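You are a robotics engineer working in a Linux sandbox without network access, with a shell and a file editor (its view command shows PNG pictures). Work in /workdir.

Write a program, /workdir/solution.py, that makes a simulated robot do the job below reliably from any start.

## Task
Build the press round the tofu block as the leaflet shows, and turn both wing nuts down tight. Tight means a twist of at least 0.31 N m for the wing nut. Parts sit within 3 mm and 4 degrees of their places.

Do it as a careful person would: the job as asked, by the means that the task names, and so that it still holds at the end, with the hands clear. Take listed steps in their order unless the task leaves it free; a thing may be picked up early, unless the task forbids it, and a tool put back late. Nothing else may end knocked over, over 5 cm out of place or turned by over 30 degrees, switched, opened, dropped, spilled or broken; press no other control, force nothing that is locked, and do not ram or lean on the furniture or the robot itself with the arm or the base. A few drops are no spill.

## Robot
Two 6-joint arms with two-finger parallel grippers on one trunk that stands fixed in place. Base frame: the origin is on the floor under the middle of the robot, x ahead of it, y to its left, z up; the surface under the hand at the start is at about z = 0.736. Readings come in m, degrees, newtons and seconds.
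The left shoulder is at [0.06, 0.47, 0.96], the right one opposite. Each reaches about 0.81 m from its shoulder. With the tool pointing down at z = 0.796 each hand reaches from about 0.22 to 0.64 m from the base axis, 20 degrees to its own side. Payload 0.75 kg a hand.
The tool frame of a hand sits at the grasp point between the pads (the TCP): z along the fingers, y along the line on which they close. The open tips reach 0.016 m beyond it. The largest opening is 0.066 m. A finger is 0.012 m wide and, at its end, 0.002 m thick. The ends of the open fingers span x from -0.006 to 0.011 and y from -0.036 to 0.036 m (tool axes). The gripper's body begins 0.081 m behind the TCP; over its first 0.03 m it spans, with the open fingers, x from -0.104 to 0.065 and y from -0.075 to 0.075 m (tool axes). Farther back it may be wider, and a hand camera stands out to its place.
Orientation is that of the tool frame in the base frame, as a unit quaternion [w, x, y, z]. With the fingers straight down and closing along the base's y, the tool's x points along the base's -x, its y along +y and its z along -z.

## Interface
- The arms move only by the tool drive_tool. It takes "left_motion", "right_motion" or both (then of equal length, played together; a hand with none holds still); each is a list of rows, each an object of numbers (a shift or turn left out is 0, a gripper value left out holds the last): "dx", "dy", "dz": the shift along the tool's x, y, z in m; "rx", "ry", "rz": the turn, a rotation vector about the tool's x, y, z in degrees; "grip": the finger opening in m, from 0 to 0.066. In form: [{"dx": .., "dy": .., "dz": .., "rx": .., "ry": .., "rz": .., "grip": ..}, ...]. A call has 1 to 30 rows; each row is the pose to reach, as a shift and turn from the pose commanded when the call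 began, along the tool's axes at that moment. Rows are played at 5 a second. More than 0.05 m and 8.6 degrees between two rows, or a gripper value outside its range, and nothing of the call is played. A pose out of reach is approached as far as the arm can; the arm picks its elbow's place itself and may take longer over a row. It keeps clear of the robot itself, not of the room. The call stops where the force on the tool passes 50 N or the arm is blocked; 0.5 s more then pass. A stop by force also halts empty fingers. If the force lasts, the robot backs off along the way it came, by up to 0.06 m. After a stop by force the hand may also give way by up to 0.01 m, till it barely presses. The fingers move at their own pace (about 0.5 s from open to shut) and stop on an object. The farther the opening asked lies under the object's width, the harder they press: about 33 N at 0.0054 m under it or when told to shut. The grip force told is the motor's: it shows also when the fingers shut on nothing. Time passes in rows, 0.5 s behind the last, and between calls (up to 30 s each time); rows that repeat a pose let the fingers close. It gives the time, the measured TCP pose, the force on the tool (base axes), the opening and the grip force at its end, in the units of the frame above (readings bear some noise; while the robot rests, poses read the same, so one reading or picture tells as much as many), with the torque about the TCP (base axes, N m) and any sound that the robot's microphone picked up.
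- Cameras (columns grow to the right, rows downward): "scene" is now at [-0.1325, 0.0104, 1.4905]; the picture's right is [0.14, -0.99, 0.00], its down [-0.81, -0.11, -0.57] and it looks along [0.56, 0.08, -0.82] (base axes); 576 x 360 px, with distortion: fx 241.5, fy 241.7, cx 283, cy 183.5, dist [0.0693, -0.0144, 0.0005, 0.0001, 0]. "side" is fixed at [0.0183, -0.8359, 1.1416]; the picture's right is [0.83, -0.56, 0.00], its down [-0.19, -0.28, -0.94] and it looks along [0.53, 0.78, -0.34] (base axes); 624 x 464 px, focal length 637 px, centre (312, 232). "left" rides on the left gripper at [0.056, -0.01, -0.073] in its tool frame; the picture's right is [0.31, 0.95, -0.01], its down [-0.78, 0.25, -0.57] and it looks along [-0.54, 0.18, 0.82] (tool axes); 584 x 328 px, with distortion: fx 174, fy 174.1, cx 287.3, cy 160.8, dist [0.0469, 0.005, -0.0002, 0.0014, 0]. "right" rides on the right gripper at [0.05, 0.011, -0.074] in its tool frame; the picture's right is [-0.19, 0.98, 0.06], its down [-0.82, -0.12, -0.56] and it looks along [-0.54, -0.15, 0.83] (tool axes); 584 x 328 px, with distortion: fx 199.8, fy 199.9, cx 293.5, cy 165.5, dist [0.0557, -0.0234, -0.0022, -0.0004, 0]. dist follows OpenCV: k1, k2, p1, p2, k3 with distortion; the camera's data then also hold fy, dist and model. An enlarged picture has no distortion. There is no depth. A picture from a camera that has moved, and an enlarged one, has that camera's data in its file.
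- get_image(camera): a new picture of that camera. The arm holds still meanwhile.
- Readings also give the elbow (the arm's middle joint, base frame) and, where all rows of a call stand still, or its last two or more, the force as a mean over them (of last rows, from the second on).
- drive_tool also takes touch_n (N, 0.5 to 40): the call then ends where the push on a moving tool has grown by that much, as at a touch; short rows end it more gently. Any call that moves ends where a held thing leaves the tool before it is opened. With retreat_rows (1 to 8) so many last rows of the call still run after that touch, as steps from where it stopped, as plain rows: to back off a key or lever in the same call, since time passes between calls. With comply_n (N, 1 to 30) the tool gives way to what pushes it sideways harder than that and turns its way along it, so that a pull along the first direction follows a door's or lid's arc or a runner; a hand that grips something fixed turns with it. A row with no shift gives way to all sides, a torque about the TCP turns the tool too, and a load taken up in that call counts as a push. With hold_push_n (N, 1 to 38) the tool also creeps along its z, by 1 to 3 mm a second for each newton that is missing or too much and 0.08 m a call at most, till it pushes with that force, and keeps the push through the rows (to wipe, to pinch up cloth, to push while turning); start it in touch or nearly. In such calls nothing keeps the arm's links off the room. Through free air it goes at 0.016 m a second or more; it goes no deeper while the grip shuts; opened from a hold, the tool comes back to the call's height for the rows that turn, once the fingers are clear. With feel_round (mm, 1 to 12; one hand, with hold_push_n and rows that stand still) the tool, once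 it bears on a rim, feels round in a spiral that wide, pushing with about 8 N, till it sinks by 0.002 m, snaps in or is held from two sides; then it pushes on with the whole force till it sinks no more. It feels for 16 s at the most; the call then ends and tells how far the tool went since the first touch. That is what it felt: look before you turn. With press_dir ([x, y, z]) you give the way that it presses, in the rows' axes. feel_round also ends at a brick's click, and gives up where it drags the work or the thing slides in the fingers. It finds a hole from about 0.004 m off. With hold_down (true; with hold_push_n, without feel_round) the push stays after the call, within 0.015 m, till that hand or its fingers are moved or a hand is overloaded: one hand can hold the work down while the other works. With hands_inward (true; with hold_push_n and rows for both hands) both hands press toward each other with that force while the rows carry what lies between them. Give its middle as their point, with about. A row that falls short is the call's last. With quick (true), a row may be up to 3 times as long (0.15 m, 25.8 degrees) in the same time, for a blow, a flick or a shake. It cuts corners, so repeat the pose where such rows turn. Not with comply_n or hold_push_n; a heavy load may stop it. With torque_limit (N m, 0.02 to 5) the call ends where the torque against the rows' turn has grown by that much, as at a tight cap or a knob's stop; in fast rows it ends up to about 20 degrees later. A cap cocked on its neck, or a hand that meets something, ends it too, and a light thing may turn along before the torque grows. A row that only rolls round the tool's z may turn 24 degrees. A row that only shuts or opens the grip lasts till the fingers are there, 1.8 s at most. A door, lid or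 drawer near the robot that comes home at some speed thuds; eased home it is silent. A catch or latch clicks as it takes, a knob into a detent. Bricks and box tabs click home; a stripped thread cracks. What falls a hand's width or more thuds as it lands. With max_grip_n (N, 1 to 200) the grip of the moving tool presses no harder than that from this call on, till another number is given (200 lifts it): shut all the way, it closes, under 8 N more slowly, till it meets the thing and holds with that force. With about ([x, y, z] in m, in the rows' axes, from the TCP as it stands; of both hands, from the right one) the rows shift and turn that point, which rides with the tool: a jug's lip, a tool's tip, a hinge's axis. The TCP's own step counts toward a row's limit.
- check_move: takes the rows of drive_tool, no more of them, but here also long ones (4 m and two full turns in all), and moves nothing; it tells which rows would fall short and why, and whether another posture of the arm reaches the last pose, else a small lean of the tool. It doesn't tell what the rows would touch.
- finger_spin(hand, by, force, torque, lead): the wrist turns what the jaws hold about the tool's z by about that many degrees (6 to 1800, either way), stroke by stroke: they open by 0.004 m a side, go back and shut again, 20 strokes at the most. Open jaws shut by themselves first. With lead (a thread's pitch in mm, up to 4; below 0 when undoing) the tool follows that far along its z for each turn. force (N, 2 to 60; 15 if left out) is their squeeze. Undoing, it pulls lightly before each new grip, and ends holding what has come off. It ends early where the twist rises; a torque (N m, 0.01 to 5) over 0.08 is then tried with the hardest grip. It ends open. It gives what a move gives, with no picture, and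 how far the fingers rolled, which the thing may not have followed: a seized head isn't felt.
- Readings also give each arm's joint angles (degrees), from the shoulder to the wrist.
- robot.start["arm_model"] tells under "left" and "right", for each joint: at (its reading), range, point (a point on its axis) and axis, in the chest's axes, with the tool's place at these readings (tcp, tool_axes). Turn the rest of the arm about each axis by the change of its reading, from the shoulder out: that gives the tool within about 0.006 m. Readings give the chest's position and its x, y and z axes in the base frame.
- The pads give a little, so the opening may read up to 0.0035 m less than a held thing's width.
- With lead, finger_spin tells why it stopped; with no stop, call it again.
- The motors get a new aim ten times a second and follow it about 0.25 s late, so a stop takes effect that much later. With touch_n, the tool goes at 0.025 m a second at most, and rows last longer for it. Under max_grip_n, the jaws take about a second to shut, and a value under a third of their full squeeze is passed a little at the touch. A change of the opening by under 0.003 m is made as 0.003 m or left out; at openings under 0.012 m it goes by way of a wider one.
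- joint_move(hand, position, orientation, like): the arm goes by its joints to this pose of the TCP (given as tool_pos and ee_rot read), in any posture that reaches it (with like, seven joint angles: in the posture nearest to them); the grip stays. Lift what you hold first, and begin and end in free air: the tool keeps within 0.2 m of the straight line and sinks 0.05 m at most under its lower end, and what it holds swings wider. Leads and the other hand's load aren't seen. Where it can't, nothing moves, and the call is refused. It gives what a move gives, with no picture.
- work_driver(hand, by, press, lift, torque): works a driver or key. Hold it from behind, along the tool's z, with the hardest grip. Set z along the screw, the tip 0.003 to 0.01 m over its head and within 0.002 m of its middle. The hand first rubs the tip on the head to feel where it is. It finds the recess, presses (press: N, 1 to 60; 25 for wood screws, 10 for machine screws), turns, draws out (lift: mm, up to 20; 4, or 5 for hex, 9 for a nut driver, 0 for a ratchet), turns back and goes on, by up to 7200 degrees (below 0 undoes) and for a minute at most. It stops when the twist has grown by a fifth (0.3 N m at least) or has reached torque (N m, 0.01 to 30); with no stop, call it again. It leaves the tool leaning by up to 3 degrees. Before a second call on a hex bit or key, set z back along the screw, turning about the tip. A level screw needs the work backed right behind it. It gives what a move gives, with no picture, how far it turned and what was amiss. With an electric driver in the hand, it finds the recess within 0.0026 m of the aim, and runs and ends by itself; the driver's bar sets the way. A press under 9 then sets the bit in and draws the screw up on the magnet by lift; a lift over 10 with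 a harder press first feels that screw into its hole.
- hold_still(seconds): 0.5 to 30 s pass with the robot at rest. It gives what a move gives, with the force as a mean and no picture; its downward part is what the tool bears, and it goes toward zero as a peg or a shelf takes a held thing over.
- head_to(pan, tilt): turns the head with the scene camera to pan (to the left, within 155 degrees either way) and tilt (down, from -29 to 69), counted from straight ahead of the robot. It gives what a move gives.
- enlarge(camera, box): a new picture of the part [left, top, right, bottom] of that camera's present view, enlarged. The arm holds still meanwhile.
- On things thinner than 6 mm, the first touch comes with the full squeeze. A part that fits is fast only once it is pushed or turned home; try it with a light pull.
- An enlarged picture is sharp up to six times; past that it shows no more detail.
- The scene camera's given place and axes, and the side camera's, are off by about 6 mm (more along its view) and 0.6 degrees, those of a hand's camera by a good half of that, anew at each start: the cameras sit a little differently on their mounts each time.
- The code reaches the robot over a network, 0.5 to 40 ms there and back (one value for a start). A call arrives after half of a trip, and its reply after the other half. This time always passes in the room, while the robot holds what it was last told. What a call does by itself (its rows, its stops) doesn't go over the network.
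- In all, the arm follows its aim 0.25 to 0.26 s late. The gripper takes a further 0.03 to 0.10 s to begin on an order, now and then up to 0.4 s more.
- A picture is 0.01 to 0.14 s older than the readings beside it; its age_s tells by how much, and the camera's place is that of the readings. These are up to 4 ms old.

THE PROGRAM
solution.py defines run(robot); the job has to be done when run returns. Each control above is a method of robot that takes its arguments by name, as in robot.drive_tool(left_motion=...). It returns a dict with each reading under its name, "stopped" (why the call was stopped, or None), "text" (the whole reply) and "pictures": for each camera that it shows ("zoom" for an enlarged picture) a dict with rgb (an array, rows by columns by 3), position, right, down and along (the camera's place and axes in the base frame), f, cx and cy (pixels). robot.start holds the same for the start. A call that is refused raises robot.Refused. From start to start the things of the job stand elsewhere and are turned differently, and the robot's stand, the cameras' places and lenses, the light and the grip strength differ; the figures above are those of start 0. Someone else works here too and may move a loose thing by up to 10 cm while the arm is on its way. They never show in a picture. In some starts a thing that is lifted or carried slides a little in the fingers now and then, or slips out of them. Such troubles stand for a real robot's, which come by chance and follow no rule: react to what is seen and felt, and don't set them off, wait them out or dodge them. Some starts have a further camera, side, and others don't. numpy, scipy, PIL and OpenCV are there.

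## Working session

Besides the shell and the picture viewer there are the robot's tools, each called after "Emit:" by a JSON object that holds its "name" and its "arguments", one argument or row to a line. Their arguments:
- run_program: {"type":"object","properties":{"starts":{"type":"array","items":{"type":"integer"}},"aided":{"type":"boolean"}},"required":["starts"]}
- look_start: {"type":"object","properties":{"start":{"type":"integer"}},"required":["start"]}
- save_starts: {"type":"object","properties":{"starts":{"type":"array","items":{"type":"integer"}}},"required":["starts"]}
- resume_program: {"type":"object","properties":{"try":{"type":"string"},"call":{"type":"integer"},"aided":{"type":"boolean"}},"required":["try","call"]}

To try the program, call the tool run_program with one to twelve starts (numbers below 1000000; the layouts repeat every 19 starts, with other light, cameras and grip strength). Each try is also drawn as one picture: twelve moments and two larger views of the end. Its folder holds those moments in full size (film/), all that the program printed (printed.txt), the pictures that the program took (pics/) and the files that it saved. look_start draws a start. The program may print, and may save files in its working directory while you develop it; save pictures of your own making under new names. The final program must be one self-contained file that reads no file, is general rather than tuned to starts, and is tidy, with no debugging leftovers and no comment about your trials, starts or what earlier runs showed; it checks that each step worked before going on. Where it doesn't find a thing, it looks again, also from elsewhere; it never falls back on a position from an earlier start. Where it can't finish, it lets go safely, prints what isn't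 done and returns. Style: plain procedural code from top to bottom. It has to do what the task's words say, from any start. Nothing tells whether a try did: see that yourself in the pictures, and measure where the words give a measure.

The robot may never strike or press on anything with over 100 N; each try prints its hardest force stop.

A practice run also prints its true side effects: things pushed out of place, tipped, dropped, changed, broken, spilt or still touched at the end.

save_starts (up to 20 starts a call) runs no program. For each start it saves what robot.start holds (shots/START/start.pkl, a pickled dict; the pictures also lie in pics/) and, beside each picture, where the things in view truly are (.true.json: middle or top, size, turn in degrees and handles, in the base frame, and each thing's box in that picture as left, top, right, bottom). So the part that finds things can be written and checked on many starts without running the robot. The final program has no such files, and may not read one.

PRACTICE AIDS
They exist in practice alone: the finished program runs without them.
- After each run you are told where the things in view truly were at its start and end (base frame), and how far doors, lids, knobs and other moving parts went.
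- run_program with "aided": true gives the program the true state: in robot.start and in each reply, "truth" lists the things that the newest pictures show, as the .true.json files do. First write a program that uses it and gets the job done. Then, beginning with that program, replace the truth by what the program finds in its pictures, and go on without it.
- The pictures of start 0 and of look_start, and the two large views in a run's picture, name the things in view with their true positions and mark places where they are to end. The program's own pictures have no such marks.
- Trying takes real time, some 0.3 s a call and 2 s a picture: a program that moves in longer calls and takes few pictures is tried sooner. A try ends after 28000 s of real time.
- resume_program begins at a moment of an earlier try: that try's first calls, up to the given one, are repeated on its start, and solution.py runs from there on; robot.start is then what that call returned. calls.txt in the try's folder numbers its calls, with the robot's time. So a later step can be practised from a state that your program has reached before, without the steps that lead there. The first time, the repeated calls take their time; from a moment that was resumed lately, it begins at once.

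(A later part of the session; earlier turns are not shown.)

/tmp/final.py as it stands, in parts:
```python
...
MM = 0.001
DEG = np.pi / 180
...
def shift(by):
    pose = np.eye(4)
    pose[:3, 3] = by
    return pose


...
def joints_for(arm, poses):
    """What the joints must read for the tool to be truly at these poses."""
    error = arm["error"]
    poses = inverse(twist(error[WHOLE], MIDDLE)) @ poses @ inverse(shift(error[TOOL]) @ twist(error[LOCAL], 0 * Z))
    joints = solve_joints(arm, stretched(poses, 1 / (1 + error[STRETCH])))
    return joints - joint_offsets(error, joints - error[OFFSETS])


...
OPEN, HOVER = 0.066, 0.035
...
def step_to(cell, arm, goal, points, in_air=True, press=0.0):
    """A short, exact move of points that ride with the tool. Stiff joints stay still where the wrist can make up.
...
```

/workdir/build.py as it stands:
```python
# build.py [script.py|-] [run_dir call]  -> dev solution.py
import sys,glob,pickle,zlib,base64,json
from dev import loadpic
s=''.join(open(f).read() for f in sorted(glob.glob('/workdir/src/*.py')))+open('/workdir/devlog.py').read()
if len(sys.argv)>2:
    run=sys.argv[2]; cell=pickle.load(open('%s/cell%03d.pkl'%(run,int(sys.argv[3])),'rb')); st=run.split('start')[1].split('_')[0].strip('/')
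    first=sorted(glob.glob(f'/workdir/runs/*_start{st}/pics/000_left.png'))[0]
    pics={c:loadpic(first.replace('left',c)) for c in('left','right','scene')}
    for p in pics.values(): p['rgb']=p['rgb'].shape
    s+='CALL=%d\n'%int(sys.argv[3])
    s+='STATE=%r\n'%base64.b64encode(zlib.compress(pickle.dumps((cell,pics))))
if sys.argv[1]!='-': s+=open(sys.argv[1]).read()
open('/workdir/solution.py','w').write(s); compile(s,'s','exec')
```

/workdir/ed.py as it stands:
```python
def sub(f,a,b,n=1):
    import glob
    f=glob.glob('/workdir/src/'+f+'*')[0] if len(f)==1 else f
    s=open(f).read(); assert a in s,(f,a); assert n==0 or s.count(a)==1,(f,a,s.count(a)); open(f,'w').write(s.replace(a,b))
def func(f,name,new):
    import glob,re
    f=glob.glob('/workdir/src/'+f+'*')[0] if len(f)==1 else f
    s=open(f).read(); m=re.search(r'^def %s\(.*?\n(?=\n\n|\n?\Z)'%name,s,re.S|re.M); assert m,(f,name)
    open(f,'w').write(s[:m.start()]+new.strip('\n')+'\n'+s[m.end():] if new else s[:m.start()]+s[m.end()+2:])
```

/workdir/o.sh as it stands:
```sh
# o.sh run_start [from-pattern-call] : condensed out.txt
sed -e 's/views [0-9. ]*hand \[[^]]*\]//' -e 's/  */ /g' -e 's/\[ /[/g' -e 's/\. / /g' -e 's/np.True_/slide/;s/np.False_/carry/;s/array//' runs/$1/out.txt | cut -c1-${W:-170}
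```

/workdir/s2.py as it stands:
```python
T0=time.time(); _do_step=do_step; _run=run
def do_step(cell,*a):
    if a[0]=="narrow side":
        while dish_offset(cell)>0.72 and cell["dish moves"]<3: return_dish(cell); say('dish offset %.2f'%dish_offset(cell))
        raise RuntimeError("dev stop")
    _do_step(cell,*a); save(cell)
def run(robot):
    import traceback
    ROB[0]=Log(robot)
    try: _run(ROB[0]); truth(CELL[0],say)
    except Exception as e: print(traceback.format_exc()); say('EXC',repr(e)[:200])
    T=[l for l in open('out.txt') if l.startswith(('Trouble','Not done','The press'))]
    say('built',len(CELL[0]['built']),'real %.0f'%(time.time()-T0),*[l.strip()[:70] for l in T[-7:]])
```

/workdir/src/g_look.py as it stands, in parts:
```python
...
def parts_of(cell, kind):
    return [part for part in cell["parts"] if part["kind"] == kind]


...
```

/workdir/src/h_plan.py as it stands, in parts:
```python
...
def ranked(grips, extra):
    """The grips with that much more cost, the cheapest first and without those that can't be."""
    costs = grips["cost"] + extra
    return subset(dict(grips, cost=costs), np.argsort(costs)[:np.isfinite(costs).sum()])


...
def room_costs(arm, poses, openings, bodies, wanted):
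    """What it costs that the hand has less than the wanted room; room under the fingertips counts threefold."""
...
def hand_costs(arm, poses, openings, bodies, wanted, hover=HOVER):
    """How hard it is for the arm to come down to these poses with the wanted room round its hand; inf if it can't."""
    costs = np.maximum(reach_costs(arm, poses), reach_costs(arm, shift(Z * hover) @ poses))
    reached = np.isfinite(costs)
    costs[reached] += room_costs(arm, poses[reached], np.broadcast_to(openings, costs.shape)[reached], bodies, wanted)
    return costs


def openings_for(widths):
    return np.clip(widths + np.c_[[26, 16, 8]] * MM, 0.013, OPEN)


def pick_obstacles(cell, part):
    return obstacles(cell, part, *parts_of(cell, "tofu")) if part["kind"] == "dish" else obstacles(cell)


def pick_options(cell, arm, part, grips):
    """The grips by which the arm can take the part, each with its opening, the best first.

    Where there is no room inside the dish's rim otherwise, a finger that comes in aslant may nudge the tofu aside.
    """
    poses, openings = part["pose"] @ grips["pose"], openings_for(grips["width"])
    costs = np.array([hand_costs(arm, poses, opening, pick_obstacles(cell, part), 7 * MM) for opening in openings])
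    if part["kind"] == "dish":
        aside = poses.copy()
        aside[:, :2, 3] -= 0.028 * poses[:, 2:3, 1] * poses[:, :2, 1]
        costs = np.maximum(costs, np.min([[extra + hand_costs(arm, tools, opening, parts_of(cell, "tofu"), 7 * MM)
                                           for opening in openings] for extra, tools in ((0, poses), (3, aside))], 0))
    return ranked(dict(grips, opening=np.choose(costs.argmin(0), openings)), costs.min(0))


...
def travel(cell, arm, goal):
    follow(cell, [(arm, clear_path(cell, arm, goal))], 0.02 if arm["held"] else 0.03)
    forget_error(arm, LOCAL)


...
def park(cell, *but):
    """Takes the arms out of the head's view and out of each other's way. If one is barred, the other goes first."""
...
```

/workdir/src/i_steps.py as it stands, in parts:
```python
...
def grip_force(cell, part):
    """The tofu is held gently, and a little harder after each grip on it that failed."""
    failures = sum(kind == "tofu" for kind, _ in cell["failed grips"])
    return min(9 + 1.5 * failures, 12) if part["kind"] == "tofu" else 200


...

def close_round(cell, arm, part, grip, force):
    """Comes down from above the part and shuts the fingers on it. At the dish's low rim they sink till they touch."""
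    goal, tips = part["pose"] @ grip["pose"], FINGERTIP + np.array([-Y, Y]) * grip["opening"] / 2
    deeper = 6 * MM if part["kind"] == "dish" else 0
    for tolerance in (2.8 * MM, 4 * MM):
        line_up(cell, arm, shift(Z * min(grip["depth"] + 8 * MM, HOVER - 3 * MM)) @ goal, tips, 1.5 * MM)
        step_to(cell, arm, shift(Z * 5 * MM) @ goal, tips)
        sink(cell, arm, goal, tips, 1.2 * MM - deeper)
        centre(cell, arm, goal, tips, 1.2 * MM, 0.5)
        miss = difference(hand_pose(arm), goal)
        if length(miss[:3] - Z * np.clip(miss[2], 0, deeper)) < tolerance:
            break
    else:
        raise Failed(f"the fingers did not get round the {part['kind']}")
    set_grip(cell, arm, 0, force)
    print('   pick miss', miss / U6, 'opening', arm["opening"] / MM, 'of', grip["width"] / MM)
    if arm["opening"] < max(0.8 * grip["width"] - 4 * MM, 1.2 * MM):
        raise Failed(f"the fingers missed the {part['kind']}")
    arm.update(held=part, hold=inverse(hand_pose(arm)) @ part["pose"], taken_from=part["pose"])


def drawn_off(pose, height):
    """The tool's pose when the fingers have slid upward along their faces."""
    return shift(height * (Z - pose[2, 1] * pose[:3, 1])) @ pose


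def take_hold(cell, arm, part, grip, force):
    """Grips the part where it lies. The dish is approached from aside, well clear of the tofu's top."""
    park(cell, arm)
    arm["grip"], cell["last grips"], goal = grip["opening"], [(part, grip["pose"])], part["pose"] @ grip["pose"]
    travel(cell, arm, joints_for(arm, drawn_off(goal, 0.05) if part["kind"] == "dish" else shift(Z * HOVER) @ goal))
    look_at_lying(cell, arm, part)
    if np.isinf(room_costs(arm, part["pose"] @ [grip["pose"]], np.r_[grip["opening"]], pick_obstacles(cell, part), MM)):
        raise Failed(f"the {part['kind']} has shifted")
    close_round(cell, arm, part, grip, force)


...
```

Emit:
{"name": "run_program", "arguments": {
  "starts": [29,67,105,124,143,32],
  "aided": true
}}

```text
start 29: the program ran to its end; ended at 337 s after 171 calls; force stops 0; side effects: none; picture: runs/052_start29/film.png
truly, at the start (base frame, m): press base middle [0.472, -0.052, 0.817], turned -98.0 degrees; tofu block middle [0.672, -0.08, 0.768], turned 94.0 degrees; narrow side board middle [0.422, 0.201, 0.753], turned -109.0 degrees; narrow side board middle [0.48, 0.222, 0.753], turned -90.0 degrees; wide end board middle [0.471, -0.232, 0.764], turned 9.0 degrees; wide end board middle [0.466, -0.267, 0.764], turned 2.0 degrees; wide side board middle [0.557, 0.189, 0.764], turned -62.0 degrees; wide side board middle [0.635, 0.194, 0.764], turned -90.0 degrees; narrow end board middle [0.562, -0.327, 0.753], turned -8.0 degrees; narrow end board middle [0.435, -0.393, 0.753], turned 15.0 degrees; pressing plate middle [0.684, -0.242, 0.761], turned -84.0 degrees; cross bar middle [0.696, 0.25, 0.752], turned -82.0 degrees; press collar middle [0.578, 0.349, 0.748], turned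 -81.0 degrees; press collar middle [0.549, 0.432, 0.748], turned -125.0 degrees; wing nut middle [0.577, -0.407, 0.753], turned -70.0 degrees; wing nut middle [0.677, -0.363, 0.753], turned -103.0 degrees
truly, at the end (base frame, m): press base middle [0.35, -0.034, 0.817], turned -90.0 degrees; tofu block middle [0.349, -0.035, 0.792], turned 90.0 degrees; narrow side board middle [0.422, 0.201, 0.753], turned -109.0 degrees; narrow side board middle [0.48, 0.222, 0.753], turned -90.0 degrees; wide end board middle [0.471, -0.232, 0.764], turned 9.0 degrees; wide end board middle [0.466, -0.267, 0.764], turned 2.0 degrees; wide side board middle [0.557, 0.189, 0.764], turned -62.0 degrees; wide side board middle [0.635, 0.194, 0.764], turned -90.0 degrees; narrow end board middle [0.562, -0.327, 0.753], turned -8.0 degrees; narrow end board middle [0.435, -0.393, 0.753], turned 15.0 degrees; pressing plate middle [0.684, -0.242, 0.761], turned -84.0 degrees; cross bar middle [0.696, 0.25, 0.752], turned -82.0 degrees; press collar middle [0.578, 0.349, 0.748], turned -81.0 degrees; press collar middle [0.549, 0.432, 0.748], turned -125.0 degrees; wing nut middle [0.577, -0.407, 0.753], turned -70.0 degrees; wing nut middle [0.677, -0.363, 0.753], turned -103.0 degrees
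dish offset 0.30
EXC RuntimeError('dev stop')
built 1 real 374 Trouble: the fingers missed the dish.

start 67: the program ran to its end; ended at 382 s after 198 calls; force stops 0; side effects: none; picture: runs/052_start67/film.png
truly, at the start (base frame, m): press base middle [0.472, -0.052, 0.817], turned -98.0 degrees; tofu block middle [0.671, -0.08, 0.768], turned 94.0 degrees; narrow side board middle [0.422, 0.201, 0.753], turned -109.0 degrees; narrow side board middle [0.48, 0.222, 0.753], turned -90.0 degrees; wide end board middle [0.471, -0.232, 0.764], turned 9.0 degrees; wide end board middle [0.466, -0.267, 0.764], turned 2.0 degrees; wide side board middle [0.557, 0.189, 0.764], turned -62.0 degrees; wide side board middle [0.635, 0.194, 0.764], turned -90.0 degrees; narrow end board middle [0.562, -0.327, 0.753], turned -8.0 degrees; narrow end board middle [0.435, -0.393, 0.753], turned 15.0 degrees; pressing plate middle [0.684, -0.242, 0.761], turned -84.0 degrees; cross bar middle [0.696, 0.25, 0.752], turned -82.0 degrees; press collar middle [0.578, 0.349, 0.748], turned -81.0 degrees; press collar middle [0.549, 0.432, 0.748], turned -125.0 degrees; wing nut middle [0.577, -0.407, 0.753], turned -70.0 degrees; wing nut middle [0.677, -0.363, 0.753], turned -103.0 degrees
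truly, at the end (base frame, m): press base middle [0.349, -0.031, 0.817], turned -89.0 degrees; tofu block middle [0.348, -0.03, 0.792], turned 91.0 degrees; narrow side board middle [0.422, 0.201, 0.753], turned -109.0 degrees; narrow side board middle [0.48, 0.222, 0.753], turned -90.0 degrees; wide end board middle [0.471, -0.232, 0.764], turned 9.0 degrees; wide end board middle [0.466, -0.267, 0.764], turned 2.0 degrees; wide side board middle [0.557, 0.189, 0.764], turned -62.0 degrees; wide side board middle [0.635, 0.194, 0.764], turned -90.0 degrees; narrow end board middle [0.562, -0.327, 0.753], turned -8.0 degrees; narrow end board middle [0.435, -0.393, 0.753], turned 15.0 degrees; pressing plate middle [0.684, -0.242, 0.761], turned -84.0 degrees; cross bar middle [0.696, 0.25, 0.752], turned -82.0 degrees; press collar middle [0.578, 0.349, 0.748], turned -81.0 degrees; press collar middle [0.549, 0.432, 0.748], turned -125.0 degrees; wing nut middle [0.577, -0.407, 0.753], turned -70.0 degrees; wing nut middle [0.677, -0.363, 0.753], turned -103.0 degrees
dish offset 0.20
EXC RuntimeError('dev stop')
built 1 real 427 Trouble: stopped in row 8 (right hand): the held thing left the tool;  Trouble: the dish has been moved.

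start 105: the program ran to its end; ended at 366 s after 186 calls; force stops 0; side effects: none; picture: runs/052_start105/film.png
truly, at the start (base frame, m): press base middle [0.472, -0.052, 0.817], turned -98.0 degrees; tofu block middle [0.671, -0.08, 0.768], turned 94.0 degrees; narrow side board middle [0.422, 0.201, 0.753], turned -109.0 degrees; narrow side board middle [0.48, 0.222, 0.753], turned -90.0 degrees; wide end board middle [0.471, -0.232, 0.764], turned 9.0 degrees; wide end board middle [0.466, -0.267, 0.764], turned 2.0 degrees; wide side board middle [0.557, 0.189, 0.764], turned -62.0 degrees; wide side board middle [0.635, 0.194, 0.764], turned -90.0 degrees; narrow end board middle [0.562, -0.327, 0.753], turned -8.0 degrees; narrow end board middle [0.435, -0.393, 0.753], turned 15.0 degrees; pressing plate middle [0.684, -0.242, 0.761], turned -84.0 degrees; cross bar middle [0.696, 0.25, 0.752], turned -82.0 degrees; press collar middle [0.578, 0.349, 0.748], turned -81.0 degrees; press collar middle [0.549, 0.432, 0.748], turned -125.0 degrees; wing nut middle [0.577, -0.407, 0.753], turned -70.0 degrees; wing nut middle [0.677, -0.363, 0.753], turned -103.0 degrees
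truly, at the end (base frame, m): press base middle [0.353, -0.032, 0.817], turned -90.0 degrees; tofu block middle [0.353, -0.032, 0.792], turned 90.0 degrees; narrow side board middle [0.422, 0.201, 0.753], turned -109.0 degrees; narrow side board middle [0.48, 0.222, 0.753], turned -90.0 degrees; wide end board middle [0.471, -0.232, 0.764], turned 9.0 degrees; wide end board middle [0.466, -0.267, 0.764], turned 2.0 degrees; wide side board middle [0.557, 0.189, 0.764], turned -62.0 degrees; wide side board middle [0.635, 0.194, 0.764], turned -90.0 degrees; narrow end board middle [0.562, -0.327, 0.753], turned -8.0 degrees; narrow end board middle [0.435, -0.393, 0.753], turned 15.0 degrees; pressing plate middle [0.683, -0.244, 0.761], turned -81.0 degrees; cross bar middle [0.696, 0.25, 0.752], turned -82.0 degrees; press collar middle [0.578, 0.349, 0.748], turned -81.0 degrees; press collar middle [0.549, 0.432, 0.748], turned -125.0 degrees; wing nut middle [0.577, -0.407, 0.753], turned -70.0 degrees; wing nut middle [0.677, -0.363, 0.753], turned -103.0 degrees
dish offset 0.30
EXC RuntimeError('dev stop')
built 1 real 407 Trouble: the fingers missed the dish. Trouble: the fingers did not get round the dish.

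start 124: the program ran to its end; ended at 481 s after 249 calls; force stops 0; side effects: none; picture: runs/052_start124/film.png
truly, at the start (base frame, m): press base middle [0.472, -0.052, 0.817], turned -98.0 degrees; tofu block middle [0.671, -0.08, 0.768], turned 94.0 degrees; narrow side board middle [0.422, 0.201, 0.753], turned -109.0 degrees; narrow side board middle [0.48, 0.222, 0.753], turned -90.0 degrees; wide end board middle [0.471, -0.232, 0.764], turned 9.0 degrees; wide end board middle [0.466, -0.267, 0.764], turned 2.0 degrees; wide side board middle [0.557, 0.189, 0.764], turned -62.0 degrees; wide side board middle [0.635, 0.194, 0.764], turned -90.0 degrees; narrow end board middle [0.562, -0.327, 0.753], turned -8.0 degrees; narrow end board middle [0.435, -0.393, 0.753], turned 15.0 degrees; pressing plate middle [0.684, -0.242, 0.761], turned -84.0 degrees; cross bar middle [0.696, 0.25, 0.752], turned -82.0 degrees; press collar middle [0.578, 0.349, 0.748], turned -81.0 degrees; press collar middle [0.549, 0.432, 0.748], turned -125.0 degrees; wing nut middle [0.577, -0.407, 0.753], turned -70.0 degrees; wing nut middle [0.677, -0.363, 0.753], turned -103.0 degrees
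truly, at the end (base frame, m): press base middle [0.354, -0.037, 0.817], turned -90.0 degrees; tofu block middle [0.353, -0.037, 0.792], turned 90.0 degrees; narrow side board middle [0.422, 0.201, 0.753], turned -109.0 degrees; narrow side board middle [0.48, 0.222, 0.753], turned -90.0 degrees; wide end board middle [0.471, -0.232, 0.764], turned 9.0 degrees; wide end board middle [0.466, -0.267, 0.764], turned 2.0 degrees; wide side board middle [0.557, 0.189, 0.764], turned -62.0 degrees; wide side board middle [0.635, 0.194, 0.764], turned -90.0 degrees; narrow end board middle [0.562, -0.327, 0.753], turned -8.0 degrees; narrow end board middle [0.435, -0.393, 0.753], turned 15.0 degrees; pressing plate middle [0.589, -0.231, 0.761], turned -83.0 degrees; cross bar middle [0.696, 0.25, 0.752], turned -82.0 degrees; press collar middle [0.578, 0.349, 0.748], turned -81.0 degrees; press collar middle [0.549, 0.432, 0.748], turned -125.0 degrees; wing nut middle [0.577, -0.407, 0.753], turned -70.0 degrees; wing nut middle [0.677, -0.363, 0.753], turned -103.0 degrees
dish offset 0.31
EXC RuntimeError('dev stop')
built 1 real 492 Trouble: the fingers missed the dish. Trouble: the fingers missed the dish. Trouble: the fingers did not get round the dish.

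start 143: the program ran to its end; ended at 442 s after 225 calls; force stops 0; side effects: none; picture: runs/052_start143/film.png
truly, at the start (base frame, m): press base middle [0.472, -0.052, 0.817], turned -98.0 degrees; tofu block middle [0.671, -0.08, 0.768], turned 94.0 degrees; narrow side board middle [0.422, 0.201, 0.753], turned -109.0 degrees; narrow side board middle [0.48, 0.222, 0.753], turned -90.0 degrees; wide end board middle [0.471, -0.232, 0.764], turned 9.0 degrees; wide end board middle [0.466, -0.267, 0.764], turned 2.0 degrees; wide side board middle [0.557, 0.189, 0.764], turned -62.0 degrees; wide side board middle [0.635, 0.194, 0.764], turned -90.0 degrees; narrow end board middle [0.562, -0.327, 0.753], turned -8.0 degrees; narrow end board middle [0.435, -0.393, 0.753], turned 15.0 degrees; pressing plate middle [0.684, -0.242, 0.761], turned -84.0 degrees; cross bar middle [0.696, 0.25, 0.752], turned -82.0 degrees; press collar middle [0.578, 0.349, 0.748], turned -81.0 degrees; press collar middle [0.549, 0.432, 0.748], turned -125.0 degrees; wing nut middle [0.577, -0.407, 0.753], turned -70.0 degrees; wing nut middle [0.677, -0.363, 0.753], turned -103.0 degrees
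truly, at the end (base frame, m): press base middle [0.354, -0.037, 0.817], turned -90.0 degrees; tofu block middle [0.355, -0.036, 0.792], turned 90.0 degrees; narrow side board middle [0.422, 0.201, 0.753], turned -109.0 degrees; narrow side board middle [0.48, 0.222, 0.753], turned -90.0 degrees; wide end board middle [0.468, -0.233, 0.764], turned 7.0 degrees; wide end board middle [0.466, -0.267, 0.764], turned 2.0 degrees; wide side board middle [0.557, 0.189, 0.764], turned -62.0 degrees; wide side board middle [0.635, 0.194, 0.764], turned -90.0 degrees; narrow end board middle [0.562, -0.327, 0.753], turned -8.0 degrees; narrow end board middle [0.435, -0.393, 0.753], turned 15.0 degrees; pressing plate middle [0.683, -0.248, 0.761], turned -80.0 degrees; cross bar middle [0.696, 0.25, 0.752], turned -82.0 degrees; press collar middle [0.578, 0.349, 0.748], turned -81.0 degrees; press collar middle [0.549, 0.432, 0.748], turned -125.0 degrees; wing nut middle [0.577, -0.407, 0.753], turned -70.0 degrees; wing nut middle [0.677, -0.363, 0.753], turned -103.0 degrees
dish offset 0.03
EXC RuntimeError('dev stop')
built 1 real 468 Trouble: the fingers missed the dish. Trouble: the fingers missed the dish. Trouble: the fingers missed the dish. Trouble: the fingers missed the dish.

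start 32: the program ran to its end; ended at 341 s after 164 calls; force stops 0; side effects: none; picture: runs/052_start32/film.png
truly, at the start (base frame, m): press base middle [0.489, -0.04, 0.813], turned -99.0 degrees; tofu block middle [0.704, -0.099, 0.771], turned 97.0 degrees; narrow side board middle [0.369, 0.066, 0.757], turned -61.0 degrees; narrow side board middle [0.48, 0.195, 0.757], turned -125.0 degrees; wide end board middle [0.597, -0.202, 0.767], turned 16.0 degrees; wide end board middle [0.425, -0.282, 0.767], turned 0.0 degrees; wide side board middle [0.573, 0.209, 0.767], turned -80.0 degrees; wide side board middle [0.607, 0.206, 0.767], turned -78.0 degrees; narrow end board middle [0.511, -0.334, 0.757], turned -13.0 degrees; narrow end board middle [0.44, -0.232, 0.757], turned 1.0 degrees; pressing plate middle [0.709, -0.248, 0.764], turned -101.0 degrees; cross bar middle [0.672, 0.166, 0.756], turned -96.0 degrees; press collar middle [0.679, 0.321, 0.753], turned -76.0 degrees; press collar middle [0.492, 0.37, 0.753], turned -61.0 degrees; wing nut middle [0.516, -0.444, 0.757], turned -43.0 degrees; wing nut middle [0.636, -0.356, 0.757], turned -78.0 degrees
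truly, at the end (base frame, m): press base middle [0.348, -0.036, 0.813], turned -90.0 degrees; tofu block middle [0.347, -0.036, 0.791], turned 90.0 degrees; narrow side board middle [0.373, 0.176, 0.757], turned -61.0 degrees; narrow side board middle [0.48, 0.195, 0.757], turned -125.0 degrees; wide end board middle [0.597, -0.202, 0.767], turned 16.0 degrees; wide end board middle [0.425, -0.282, 0.767], turned 0.0 degrees; wide side board middle [0.573, 0.209, 0.767], turned -80.0 degrees; wide side board middle [0.607, 0.206, 0.767], turned -78.0 degrees; narrow end board middle [0.511, -0.334, 0.757], turned -13.0 degrees; narrow end board middle [0.44, -0.232, 0.757], turned 1.0 degrees; pressing plate middle [0.709, -0.248, 0.764], turned -101.0 degrees; cross bar middle [0.672, 0.166, 0.756], turned -96.0 degrees; press collar middle [0.679, 0.321, 0.753], turned -76.0 degrees; press collar middle [0.492, 0.37, 0.753], turned -61.0 degrees; wing nut middle [0.516, -0.444, 0.757], turned -43.0 degrees; wing nut middle [0.636, -0.356, 0.757], turned -78.0 degrees
dish offset 0.50
EXC RuntimeError('dev stop')
built 1 real 368
```

```bash
cd /workdir && for s in 143 124 29; do W=125 ./o.sh 052_start$s | sed -n '/PLAN dish/,/PLAN tofu/p' | awk '/look dish/{if(l++)next} !/look dish/{l=0} /centre/{next} /INSPECT|opened|Trouble|near tofu|NEAR/{next} {print}' | head -$((s==143?48:22)); done
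```

```text
PLAN dish 12.3 right at [-27 36 7.] tilt 24 lean -22 w3 o13 (slide, ([-102.4, -56.4, 0 , 0 , 0 , -60 ]))
 [61] look dish m 0.79/135 moved [-0.4 0.4 0 0 0 -1.3]
 sink 1.9 [1 0.1 1.8 -0.4 -0.1 -0.1]
 sink -0.3 [0.3 -0.5 1.1 -0.5 0.3 -0.3]
 sink -2.5 [0.8 -0.2 1 -0.5 0.2 -0.3]
 pick miss [-0.8 0.2 -1 0.5 -0.2 0.3] opening 0.0 of 2.91
 review tofu 0.92 [6.7 2.9 2.5] dish 0.70 [0 0 0.]
PLAN dish 8.8 right at [-27 36 7.] tilt 34 lean -22 w3 o13 (slide, ([-143.8, 94.5, 0 , 0 , 0 , 30 ]))
 [82] look dish m 0.78/117 moved [7.7 0.6 0 0 0 2.3]
 sink 1.2 [1 -0.9 2.3 0.1 0.1 0.2]
 sink -1.0 [1.1 -0.8 2.4 0.5 0 0.4]
 pick miss [-0.7 0.8 -2.3 -0.7 -0.4 -0.2] opening 0.4 of 2.91
 review tofu 0.95 [7.2 1.7 2.2] dish 0.70 [0 0 0.]
PLAN dish 9.3 right at [-27 36 7.] tilt 34 lean -22 w3 o13 (slide, ([-149.5, 119.3, 0 , 0 , 0 , 15 ]))
 [102] look dish m 0.69/133 moved [2.3 4.2 0 0 0 1.7]
 sink 4.7 [-1.3 -0.5 2.6 -0.6 0.5 0 ]
 sink 1.5 [0.1 -0.1 2.5 -0.4 0 -0 ]
 sink -0.7 [1 -0.2 2.3 -0.3 -0.1 -0.1]
 pick miss [-1 0.2 -2.3 0.3 0.1 0.1] opening 0.0 of 2.91
 review tofu 0.97 [2.2 1.5 1 ] dish 0.88 [1.9 1.6 1.3]
PLAN dish 13.6 right at [-54 36 7.] tilt 34 lean -22 w3 o13 (slide, ([-177.7, 93.4, 0 , 0 , 0 , 15 ]))
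 [123] look dish m 0.74/132 moved [-0.4 1.1 0 0 0 -1.6]
 sink 7.3 [-2.4 -1.1 4 -0.4 1 -0.1]
 sink 2.9 [-1 -0.5 2.1 -0.3 0.2 0.2]
 sink 0.7 [0.6 -0.2 2 -0.2 -0.3 0.2]
 sink -1.5 [0.3 -0.3 2 -0.1 -0 0 ]
 pick miss [-0.3 0.3 -2 0.1 0 -0 ] opening 0.0 of 2.91
 review tofu 0.98 [-3.3 0.7 -0.9] dish 0.84 [2.5 0.4 1.7]
PLAN dish 15.8 right at [-27 36 7.] tilt 24 lean -29 w3 o13 (slide, ([-117 , -65.5, 0 , 0 , 0 , -60 ]))
 [144] look dish m 0.81/118 moved [0 0.8 0 0 0 -0.1]
 sink 3.9 [-0.1 0.2 4 0.4 0.1 0.1]
 sink 1.7 [0.7 0.1 4.3 0.4 -0.3 0.2]
 sink -0.5 [-1.8 -0.9 -0.7 0.2 0.6 0 ]
 sink -2.7 [-0.6 -0.6 -1.2 0.2 0.1 0.2]
 sink -4.9 [1 0.4 -0.6 0.6 -0.4 0.1]
 pick miss [-0.8 -0.3 0.9 -0.6 0.4 -0.1] opening 4.199999999999999 of 2.91
 review tofu 0.99 [-0 -9.1 -9.4] plate 0.94 [-0.5 -5.5 3.4] dish 0.84 [-1.6 -7.7 -6.9]
PLAN tofu 0.1 right at [0 0 13.] tilt 12 lean 0 w54 o66 
PLAN dish 11.3 right at [-28 38 8.] tilt 24 lean -22 w3 o13 (slide, ([-106.8, -52.2, 0 , 0 , 0 , -45 ]))
 [61] look dish m 0.75/116 moved [-2.9 -0.1 0 0 0 3.7]
 sink 3.4 [-0.2 -0.1 3.2 0.3 0.3 -0 ]
 sink 1.2 [-0.6 -0.2 0.5 0.2 0.4 0 ]
 sink -1.0 [0.2 -0.2 0.4 0.3 0.2 0.2]
 sink -3.2 [1.1 0.2 0.2 0.4 -0 0.1]
 pick miss [-1.1 -0.2 -0.2 -0.4 0 -0.1] opening 0.3 of 3.0300000000000007
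 review tofu 0.94 [4.5 2.1 0.8] dish 0.81 [7.2 3.3 4.6]
PLAN dish 13.0 right at [-71 24 8.] tilt 24 lean -22 w3 o13 (slide, ([-146.6, -45.9, 0 , 0 , 0 , 45 ]))
 [82] look dish m 0.73/149 moved [0.8 -2.1 0 0 0 0.2]
 sink 8.7 [1.1 0.5 10.1 0 -0.5 -0.1]
 sink 6.5 [0.9 0.1 7.1 0 -0.3 -0.4]
 sink 4.3 [0.5 0.3 5.3 -0 -0.1 -0.2]
 sink 2.1 [0.3 -0.1 2.6 -0.1 -0.4 -0 ]
 sink -0.1 [0.4 0.1 0.9 -0.1 -0.2 -0 ]
 sink -2.3 [1 1.2 0.7 0.4 -0.3 -0.2]
 pick miss [-0.1 -0.8 -0.7 -0 0.2 -0 ] opening 0.0 of 3.0300000000000007
 review tofu 0.94 [0.5 8.1 -1 ] plate 0.70 [0 0 0.] LOST dish 0.70 [0 0 0.]
 near plate 0.99/501 [583.9 -228.9 18.4] [96.9 0 0 ]
PLAN dish 9.2 right at [-71 24 8.] tilt 18 lean -33 w3 o13 (slide, ([-139.6, 121.6, 0 , 0 , 0 , 30 ]))
 [124] look dish m 0.63/141 moved [-2.3 6.1 0 0 0 -0.2]
 sink 1.4 [-0.3 0.3 2.5 -0.1 0.2 -0 ]
PLAN dish 11.3 right at [-27 36 7.] tilt 24 lean -22 w3 o13 (slide, ([-98.4, 8.7, 0 , 0 , 0 , -45 ]))
 [61] look dish m 0.69/116 moved [-3.5 1.7 0 0 0 3.7]
 sink 1.1 [-0.7 -0.9 1.3 -0.3 0.4 0.1]
 sink -1.1 [0.5 -0.1 1 -0.2 0.1 0 ]
 sink -3.3 [1 0.2 1 -0 0 -0 ]
 pick miss [-1 -0.2 -1 0 -0 0 ] opening 0.0 of 2.91
 review tofu 0.94 [3.8 1.6 0.3] dish 0.76 [-1.7 2 5.3]
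PLAN dish 10.4 right at [-27 36 7.] tilt 24 lean -22 w3 o13 (slide, ([-100.5, 11 , 0 , 0 , 0 , -45 ]))
 [81] look dish m 0.74/121 moved [4.6 1.1 0 0 0 1.3]
 sink 8.6 [-1.1 0.2 6.6 -0.3 0.3 0.1]
 sink 5.6 [-0.9 0 2.5 -0.5 0.6 -0 ]
 sink 1.4 [-2.3 -1.7 -1.8 -1.1 1 0.2]
 sink -2.9 [-1.4 -1.5 -1.6 -0.6 0.8 -0.1]
 sink -5.1 [-1 -1.7 -1.6 -0.2 0.8 -0.2]
 pick miss [-0.4 0.1 0.7 -0.5 -0.6 0.5] opening 4.4 of 2.91
 review tofu 1.00 [1 -8.5 -6.8] dish 0.89 [-3.4 -8.8 -8.8]
PLAN tofu 0.3 right at [0 0 13.] tilt 24 lean 0 w54 o66 
```

```bash
cd /workdir && export PYTHONPATH=$PYTHONPATH:/workdir && cat > /tmp/e.py <<'E'
from ed import *
func('h','pick_options','''def failures_with(cell, part):
    return sum(kind == part["kind"] for kind, _ in cell["failed grips"])


def pick_options(cell, arm, part, grips):
    """The grips by which the arm can take the part, each with its opening, the best first.

    Inside the dish's rim, a finger that leans so far that its tip comes first may nudge the tofu aside.
    """
    poses, openings = part["pose"] @ grips["pose"], openings_for(grips["width"])
    costs = np.array([hand_costs(arm, poses, opening, pick_obstacles(cell, part), 7 * MM) for opening in openings])
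    if part["kind"] == "dish":
        leaning = abs(grips["pose"][:, :2, 1]).max(1) < np.cos(25 * DEG)
        poses[leaning, :2, 3] -= 0.028 * poses[leaning, 2:3, 1] * poses[leaning, :2, 1]
        for row, opening, free in zip(costs, openings, np.isfinite(costs)):
            row[free] += (1 + failures_with(cell, part)) * room_costs(arm, poses[free], opening[free],
                                                                      parts_of(cell, "tofu"), 7 * MM)
    return ranked(dict(grips, opening=np.choose(costs.argmin(0), openings)), costs.min(0))
''')
sub('i','''    failures = sum(kind == "tofu" for kind, _ in cell["failed grips"])
    return min(9 + 1.5 * failures, 12) if''','''    return min(9 + 1.5 * failures_with(cell, part), 12) if''')
func('i','drawn_off','')
sub('i','''def close_round(''','''def drawn_off(pose, height):
    """The tool's pose when the fingers have slid upward along their faces."""
    return shift(height * (Z - pose[2, 1] * pose[:3, 1])) @ pose


def approach(part, grip, height):
    """The tool's pose on its way down to the grip. At the dish it comes from aside, clear of the tofu's top."""
    goal = part["pose"] @ grip["pose"]
    return drawn_off(goal, 1.4 * height) if part["kind"] == "dish" else shift(Z * height) @ goal


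def close_round(''')
sub('i','''shift(Z * min(grip["depth"] + 8 * MM, HOVER - 3 * MM)) @ goal, tips, 1.5 * MM)
        step_to(cell, arm, shift(Z * 5 * MM) @ goal, tips)''','''approach(part, grip, min(grip["depth"] + 8 * MM, HOVER - 3 * MM)), tips, 1.5 * MM)
        step_to(cell, arm, approach(part, grip, 5 * MM), tips)''')
sub('i','''    """Grips the part where it lies. The dish is approached from aside, well clear of the tofu's top."""
    park(cell, arm)
    arm["grip"], cell["last grips"], goal = grip["opening"], [(part, grip["pose"])], part["pose"] @ grip["pose"]
    travel(cell, arm, joints_for(arm, drawn_off(goal, 0.05) if part["kind"] == "dish" else shift(Z * HOVER) @ goal))
''','''    """Grips the part where it lies."""
    park(cell, arm)
    arm["grip"], cell["last grips"] = grip["opening"], [(part, grip["pose"])]
    travel(cell, arm, joints_for(arm, approach(part, grip, HOVER)))
''')
E
python /tmp/e.py && python build.py s2.py && timeout 550 python mc.py 1 22 | cut -c1-100
```

```text
[683. -88.] yaw 94 in dish [-8.  2.]: dish 12.1 right at [-27.  36.   7.] tilt 12 lean -29 to [ 561.
[ 713. -103.] yaw 97 in dish [ -6. -16.]: dish 8.7 right at [-28.  38.   8.] tilt 24 lean -22 to [51
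[693. -86.] yaw 112 in dish [0. 0.]: dish 12.6 right at [-27.  36.   7.] tilt 12 lean -29 to [ 580. 
[ 707. -114.] yaw 83 in dish [-14.  -7.]: dish 6.4 right at [-28.  38.   8.] tilt 34 lean -15 to [ 5
[ 654. -102.] yaw 79 in dish [-5. -5.]: dish 7.8 right at [ 0. 36.  7.] tilt 24 lean -22 to [ 605. -
[662. -55.] yaw 81 in dish [10. -3.]: dish 3.2 right at [-71.  12.   6.] tilt -0 lean -34 to [ 523. 
[ 646. -100.] yaw 78 in dish [ 1. -1.]: dish 7.2 right at [-68.  23.   7.] tilt 10 lean -48 to [ 603
[658. -69.] yaw 64 in dish [ 3. -7.]: dish 3.2 right at [-71.  24.   6.] tilt -0 lean -34 to [ 548. 
[667. -36.] yaw 94 in dish [-0. -2.]: dish 10.0 right at [-27.  36.   7.] tilt 24 lean -22 to [578. 
[693. -75.] yaw 85 in dish [13.  4.]: dish 3.4 right at [-71.  24.   6.] tilt -0 lean -34 to [529. -
[658. -88.] yaw 90 in dish [ 1. -1.]: dish 10.9 right at [ 0. 36.  7.] tilt 24 lean -22 to [ 604. -1
[656. -44.] yaw 78 in dish [ 3. -0.]: dish 3.6 right at [-71.  24.   6.] tilt 8 lean -34 to [ 554. -
[658. -51.] yaw 89 in dish [ 4. -3.]: dish 7.5 right at [-68.  23.   7.] tilt 10 lean -48 to [ 600. 
[665. -46.] yaw 79 in dish [ 3. -7.]: dish 3.2 right at [-71.  24.   6.] tilt -0 lean -34 to [ 523. 
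[648. -61.] yaw 65 in dish [2. 2.]: dish 11.0 right at [-68.  23.   7.] tilt 24 lean -22 to [580. -7
[ 646. -102.] yaw 84 in dish [ 1. -4.]: dish 2.9 right at [-71.  24.   6.] tilt -0 lean -24 to [526.
[669. -81.] yaw 103 in dish [-5.  5.]: dish 11.7 right at [ 0. 36.  7.] tilt 12 lean -29 to [ 562. -
[650. -60.] yaw 92 in dish [-2.  3.]: dish 5.2 right at [-71.  24.   6.] tilt 8 lean -34 to [ 558. -
[661.  13.] yaw 75 in dish [ 4. -4.]: dish 9.1 right at [-68.  23.   7.] tilt 18 lean -33 to [550. -
[722. -86.] yaw 113 in dish [-3. -0.]: dish 23.2 right at [ 0. 38.  8.] tilt 0 lean -42 to [556. -97
[657. -30.] yaw 95 in dish [-2.  2.]: dish 11.8 right at [-54.  36.   7.] tilt 24 lean -22 to [583. 
[652. -42.] yaw 73 in dish [0. 8.]: dish 5.1 right at [-71.  24.   6.] tilt 8 lean -34 to [537. -78.
```

Emit:
{"name": "run_program", "arguments": {
  "starts": [29,67,105,124,143,162],
  "aided": true
}}

```text
start 29: the program ran to its end; ended at 136 s after 57 calls; force stops 0; side effects: none; picture: runs/053_start29/film.png
truly, at the start (base frame, m): press base middle [0.472, -0.052, 0.817], turned -98.0 degrees; tofu block middle [0.672, -0.08, 0.768], turned 94.0 degrees; narrow side board middle [0.422, 0.201, 0.753], turned -109.0 degrees; narrow side board middle [0.48, 0.222, 0.753], turned -90.0 degrees; wide end board middle [0.471, -0.232, 0.764], turned 9.0 degrees; wide end board middle [0.466, -0.267, 0.764], turned 2.0 degrees; wide side board middle [0.557, 0.189, 0.764], turned -62.0 degrees; wide side board middle [0.635, 0.194, 0.764], turned -90.0 degrees; narrow end board middle [0.562, -0.327, 0.753], turned -8.0 degrees; narrow end board middle [0.435, -0.393, 0.753], turned 15.0 degrees; pressing plate middle [0.684,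 -0.242, 0.761], turned -84.0 degrees; cross bar middle [0.696, 0.25, 0.752], turned -82.0 degrees; press collar middle [0.578, 0.349, 0.748], turned -81.0 degrees; press collar middle [0.549, 0.432, 0.748], turned -125.0 degrees; wing nut middle [0.577, -0.407, 0.753], turned -70.0 degrees; wing nut middle [0.677, -0.363, 0.753], turned -103.0 degrees
truly, at the end (base frame, m): press base middle [0.35, -0.034, 0.817], turned -89.0 degrees; tofu block middle [0.672, -0.08, 0.768], turned 94.0 degrees; narrow side board middle [0.422, 0.201, 0.753], turned -109.0 degrees; narrow side board middle [0.48, 0.222, 0.753], turned -90.0 degrees; wide end board middle [0.471, -0.232, 0.764], turned 9.0 degrees; wide end board middle [0.466, -0.267, 0.764], turned 2.0 degrees; wide side board middle [0.557, 0.189, 0.764], turned -62.0 degrees; wide side board middle [0.635, 0.194, 0.764], turned -90.0 degrees; narrow end board middle [0.562, -0.327, 0.753], turned -8.0 degrees; narrow end board middle [0.435, -0.393, 0.753], turned 15.0 degrees; pressing plate middle [0.684, -0.242, 0.761], turned -84.0 degrees; cross bar middle [0.696, 0.25, 0.752], turned -82.0 degrees; press collar middle [0.578, 0.349, 0.748], turned -81.0 degrees; press collar middle [0.549, 0.432, 0.748], turned -125.0 degrees; wing nut middle [0.577, -0.407, 0.753], turned -70.0 degrees; wing nut middle [0.677, -0.363, 0.753], turned -103.0 degrees
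EXC TypeError("unhashable type: 'dict'")
built 0 real 245

start 67: the program ran to its end; ended at 136 s after 57 calls; force stops 0; side effects: none; picture: runs/053_start67/film.png
truly, at the start (base frame, m): press base middle [0.472, -0.052, 0.817], turned -98.0 degrees; tofu block middle [0.671, -0.08, 0.768], turned 94.0 degrees; narrow side board middle [0.422, 0.201, 0.753], turned -109.0 degrees; narrow side board middle [0.48, 0.222, 0.753], turned -90.0 degrees; wide end board middle [0.471, -0.232, 0.764], turned 9.0 degrees; wide end board middle [0.466, -0.267, 0.764], turned 2.0 degrees; wide side board middle [0.557, 0.189, 0.764], turned -62.0 degrees; wide side board middle [0.635, 0.194, 0.764], turned -90.0 degrees; narrow end board middle [0.562, -0.327, 0.753], turned -8.0 degrees; narrow end board middle [0.435, -0.393, 0.753], turned 15.0 degrees; pressing plate middle [0.684, -0.242, 0.761], turned -84.0 degrees; cross bar middle [0.696, 0.25, 0.752], turned -82.0 degrees; press collar middle [0.578, 0.349, 0.748], turned -81.0 degrees; press collar middle [0.549, 0.432, 0.748], turned -125.0 degrees; wing nut middle [0.577, -0.407, 0.753], turned -70.0 degrees; wing nut middle [0.677, -0.363, 0.753], turned -103.0 degrees
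truly, at the end (base frame, m): press base middle [0.349, -0.03, 0.817], turned -89.0 degrees; tofu block middle [0.671, -0.08, 0.768], turned 94.0 degrees; narrow side board middle [0.422, 0.201, 0.753], turned -109.0 degrees; narrow side board middle [0.48, 0.222, 0.753], turned -90.0 degrees; wide end board middle [0.471, -0.232, 0.764], turned 9.0 degrees; wide end board middle [0.466, -0.267, 0.764], turned 2.0 degrees; wide side board middle [0.557, 0.189, 0.764], turned -62.0 degrees; wide side board middle [0.635, 0.194, 0.764], turned -90.0 degrees; narrow end board middle [0.562, -0.327, 0.753], turned -8.0 degrees; narrow end board middle [0.435, -0.393, 0.753], turned 15.0 degrees; pressing plate middle [0.684, -0.242, 0.761], turned -84.0 degrees; cross bar middle [0.696, 0.25, 0.752], turned -82.0 degrees; press collar middle [0.578, 0.349, 0.748], turned -81.0 degrees; press collar middle [0.549, 0.432, 0.748], turned -125.0 degrees; wing nut middle [0.577, -0.407, 0.753], turned -70.0 degrees; wing nut middle [0.677, -0.363, 0.753], turned -103.0 degrees
EXC TypeError("unhashable type: 'dict'")
built 0 real 253

start 105: the program ran to its end; ended at 136 s after 57 calls; force stops 0; side effects: none; picture: runs/053_start105/film.png
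truly, at the start (base frame, m): press base middle [0.472, -0.052, 0.817], turned -98.0 degrees; tofu block middle [0.671, -0.08, 0.768], turned 94.0 degrees; narrow side board middle [0.422, 0.201, 0.753], turned -109.0 degrees; narrow side board middle [0.48, 0.222, 0.753], turned -90.0 degrees; wide end board middle [0.471, -0.232, 0.764], turned 9.0 degrees; wide end board middle [0.466, -0.267, 0.764], turned 2.0 degrees; wide side board middle [0.557, 0.189, 0.764], turned -62.0 degrees; wide side board middle [0.635, 0.194, 0.764], turned -90.0 degrees; narrow end board middle [0.562, -0.327, 0.753], turned -8.0 degrees; narrow end board middle [0.435, -0.393, 0.753], turned 15.0 degrees; pressing plate middle [0.684, -0.242, 0.761], turned -84.0 degrees; cross bar middle [0.696, 0.25, 0.752], turned -82.0 degrees; press collar middle [0.578, 0.349, 0.748], turned -81.0 degrees; press collar middle [0.549, 0.432, 0.748], turned -125.0 degrees; wing nut middle [0.577, -0.407, 0.753], turned -70.0 degrees; wing nut middle [0.677, -0.363, 0.753], turned -103.0 degrees
truly, at the end (base frame, m): press base middle [0.354, -0.033, 0.817], turned -89.0 degrees; tofu block middle [0.671, -0.08, 0.768], turned 94.0 degrees; narrow side board middle [0.422, 0.201, 0.753], turned -109.0 degrees; narrow side board middle [0.48, 0.222, 0.753], turned -90.0 degrees; wide end board middle [0.471, -0.232, 0.764], turned 9.0 degrees; wide end board middle [0.466, -0.267, 0.764], turned 2.0 degrees; wide side board middle [0.557, 0.189, 0.764], turned -62.0 degrees; wide side board middle [0.635, 0.194, 0.764], turned -90.0 degrees; narrow end board middle [0.562, -0.327, 0.753], turned -8.0 degrees; narrow end board middle [0.435, -0.393, 0.753], turned 15.0 degrees; pressing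 plate middle [0.684, -0.242, 0.761], turned -84.0 degrees; cross bar middle [0.696, 0.25, 0.752], turned -82.0 degrees; press collar middle [0.578, 0.349, 0.748], turned -81.0 degrees; press collar middle [0.549, 0.432, 0.748], turned -125.0 degrees; wing nut middle [0.577, -0.407, 0.753], turned -70.0 degrees; wing nut middle [0.677, -0.363, 0.753], turned -103.0 degrees
EXC TypeError("unhashable type: 'dict'")
built 0 real 253

start 124: the program ran to its end; ended at 135 s after 57 calls; force stops 0; side effects: none; picture: runs/053_start124/film.png
truly, at the start (base frame, m): press base middle [0.472, -0.052, 0.817], turned -98.0 degrees; tofu block middle [0.671, -0.08, 0.768], turned 94.0 degrees; narrow side board middle [0.422, 0.201, 0.753], turned -109.0 degrees; narrow side board middle [0.48, 0.222, 0.753], turned -90.0 degrees; wide end board middle [0.471, -0.232, 0.764], turned 9.0 degrees; wide end board middle [0.466, -0.267, 0.764], turned 2.0 degrees; wide side board middle [0.557, 0.189, 0.764], turned -62.0 degrees; wide side board middle [0.635, 0.194, 0.764], turned -90.0 degrees; narrow end board middle [0.562, -0.327, 0.753], turned -8.0 degrees; narrow end board middle [0.435, -0.393, 0.753], turned 15.0 degrees; pressing plate middle [0.684, -0.242, 0.761], turned -84.0 degrees; cross bar middle [0.696, 0.25, 0.752], turned -82.0 degrees; press collar middle [0.578, 0.349, 0.748], turned -81.0 degrees; press collar middle [0.549, 0.432, 0.748], turned -125.0 degrees; wing nut middle [0.577, -0.407, 0.753], turned -70.0 degrees; wing nut middle [0.677, -0.363, 0.753], turned -103.0 degrees
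truly, at the end (base frame, m): press base middle [0.353, -0.037, 0.817], turned -91.0 degrees; tofu block middle [0.671, -0.08, 0.768], turned 94.0 degrees; narrow side board middle [0.422, 0.201, 0.753], turned -109.0 degrees; narrow side board middle [0.48, 0.222, 0.753], turned -90.0 degrees; wide end board middle [0.471, -0.232, 0.764], turned 9.0 degrees; wide end board middle [0.466, -0.267, 0.764], turned 2.0 degrees; wide side board middle [0.557, 0.189, 0.764], turned -62.0 degrees; wide side board middle [0.635, 0.194, 0.764], turned -90.0 degrees; narrow end board middle [0.562, -0.327, 0.753], turned -8.0 degrees; narrow end board middle [0.435, -0.393, 0.753], turned 15.0 degrees; pressing plate middle [0.684, -0.242, 0.761], turned -84.0 degrees; cross bar middle [0.696, 0.25, 0.752], turned -82.0 degrees; press collar middle [0.578, 0.349, 0.748], turned -81.0 degrees; press collar middle [0.549, 0.432, 0.748], turned -125.0 degrees; wing nut middle [0.577, -0.407, 0.753], turned -70.0 degrees; wing nut middle [0.677, -0.363, 0.753], turned -103.0 degrees
EXC TypeError("unhashable type: 'dict'")
built 0 real 250

start 143: the program ran to its end; ended at 137 s after 57 calls; force stops 0; side effects: none; picture: runs/053_start143/film.png
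truly, at the start (base frame, m): press base middle [0.472, -0.052, 0.817], turned -98.0 degrees; tofu block middle [0.671, -0.08, 0.768], turned 94.0 degrees; narrow side board middle [0.422, 0.201, 0.753], turned -109.0 degrees; narrow side board middle [0.48, 0.222, 0.753], turned -90.0 degrees; wide end board middle [0.471, -0.232, 0.764], turned 9.0 degrees; wide end board middle [0.466, -0.267, 0.764], turned 2.0 degrees; wide side board middle [0.557, 0.189, 0.764], turned -62.0 degrees; wide side board middle [0.635, 0.194, 0.764], turned -90.0 degrees; narrow end board middle [0.562, -0.327, 0.753], turned -8.0 degrees; narrow end board middle [0.435, -0.393, 0.753], turned 15.0 degrees; pressing plate middle [0.684, -0.242, 0.761], turned -84.0 degrees; cross bar middle [0.696, 0.25, 0.752], turned -82.0 degrees; press collar middle [0.578, 0.349, 0.748], turned -81.0 degrees; press collar middle [0.549, 0.432, 0.748], turned -125.0 degrees; wing nut middle [0.577, -0.407, 0.753], turned -70.0 degrees; wing nut middle [0.677, -0.363, 0.753], turned -103.0 degrees
truly, at the end (base frame, m): press base middle [0.353, -0.037, 0.817], turned -90.0 degrees; tofu block middle [0.671, -0.08, 0.768], turned 94.0 degrees; narrow side board middle [0.422, 0.201, 0.753], turned -109.0 degrees; narrow side board middle [0.48, 0.222, 0.753], turned -90.0 degrees; wide end board middle [0.471, -0.232, 0.764], turned 9.0 degrees; wide end board middle [0.466, -0.267, 0.764], turned 2.0 degrees; wide side board middle [0.557, 0.189, 0.764], turned -62.0 degrees; wide side board middle [0.635, 0.194, 0.764], turned -90.0 degrees; narrow end board middle [0.562, -0.327, 0.753], turned -8.0 degrees; narrow end board middle [0.435, -0.393, 0.753], turned 15.0 degrees; pressing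 plate middle [0.684, -0.242, 0.761], turned -84.0 degrees; cross bar middle [0.696, 0.25, 0.752], turned -82.0 degrees; press collar middle [0.578, 0.349, 0.748], turned -81.0 degrees; press collar middle [0.549, 0.432, 0.748], turned -125.0 degrees; wing nut middle [0.577, -0.407, 0.753], turned -70.0 degrees; wing nut middle [0.677, -0.363, 0.753], turned -103.0 degrees
EXC TypeError("unhashable type: 'dict'")
built 0 real 259

start 162: the program ran to its end; ended at 137 s after 57 calls; force stops 0; side effects: none; picture: runs/053_start162/film.png
truly, at the start (base frame, m): press base middle [0.472, -0.052, 0.817], turned -98.0 degrees; tofu block middle [0.671, -0.08, 0.768], turned 94.0 degrees; narrow side board middle [0.422, 0.201, 0.753], turned -109.0 degrees; narrow side board middle [0.48, 0.222, 0.753], turned -90.0 degrees; wide end board middle [0.471, -0.232, 0.764], turned 9.0 degrees; wide end board middle [0.466, -0.267, 0.764], turned 2.0 degrees; wide side board middle [0.557, 0.189, 0.764], turned -62.0 degrees; wide side board middle [0.635, 0.194, 0.764], turned -90.0 degrees; narrow end board middle [0.562, -0.327, 0.753], turned -8.0 degrees; narrow end board middle [0.435, -0.393, 0.753], turned 15.0 degrees; pressing plate middle [0.684, -0.242, 0.761], turned -84.0 degrees; cross bar middle [0.696, 0.25, 0.752], turned -82.0 degrees; press collar middle [0.578, 0.349, 0.748], turned -81.0 degrees; press collar middle [0.549, 0.432, 0.748], turned -125.0 degrees; wing nut middle [0.577, -0.407, 0.753], turned -70.0 degrees; wing nut middle [0.677, -0.363, 0.753], turned -103.0 degrees
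truly, at the end (base frame, m): press base middle [0.352, -0.035, 0.817], turned -91.0 degrees; tofu block middle [0.671, -0.08, 0.768], turned 94.0 degrees; narrow side board middle [0.422, 0.201, 0.753], turned -109.0 degrees; narrow side board middle [0.48, 0.222, 0.753], turned -90.0 degrees; wide end board middle [0.471, -0.232, 0.764], turned 9.0 degrees; wide end board middle [0.466, -0.267, 0.764], turned 2.0 degrees; wide side board middle [0.557, 0.189, 0.764], turned -62.0 degrees; wide side board middle [0.635, 0.194, 0.764], turned -90.0 degrees; narrow end board middle [0.562, -0.327, 0.753], turned -8.0 degrees; narrow end board middle [0.435, -0.393, 0.753], turned 15.0 degrees; pressing plate middle [0.684, -0.242, 0.761], turned -84.0 degrees; cross bar middle [0.696, 0.25, 0.752], turned -82.0 degrees; press collar middle [0.578, 0.349, 0.748], turned -81.0 degrees; press collar middle [0.549, 0.432, 0.748], turned -125.0 degrees; wing nut middle [0.577, -0.407, 0.753], turned -70.0 degrees; wing nut middle [0.677, -0.363, 0.753], turned -103.0 degrees
EXC TypeError("unhashable type: 'dict'")
built 0 real 249
```

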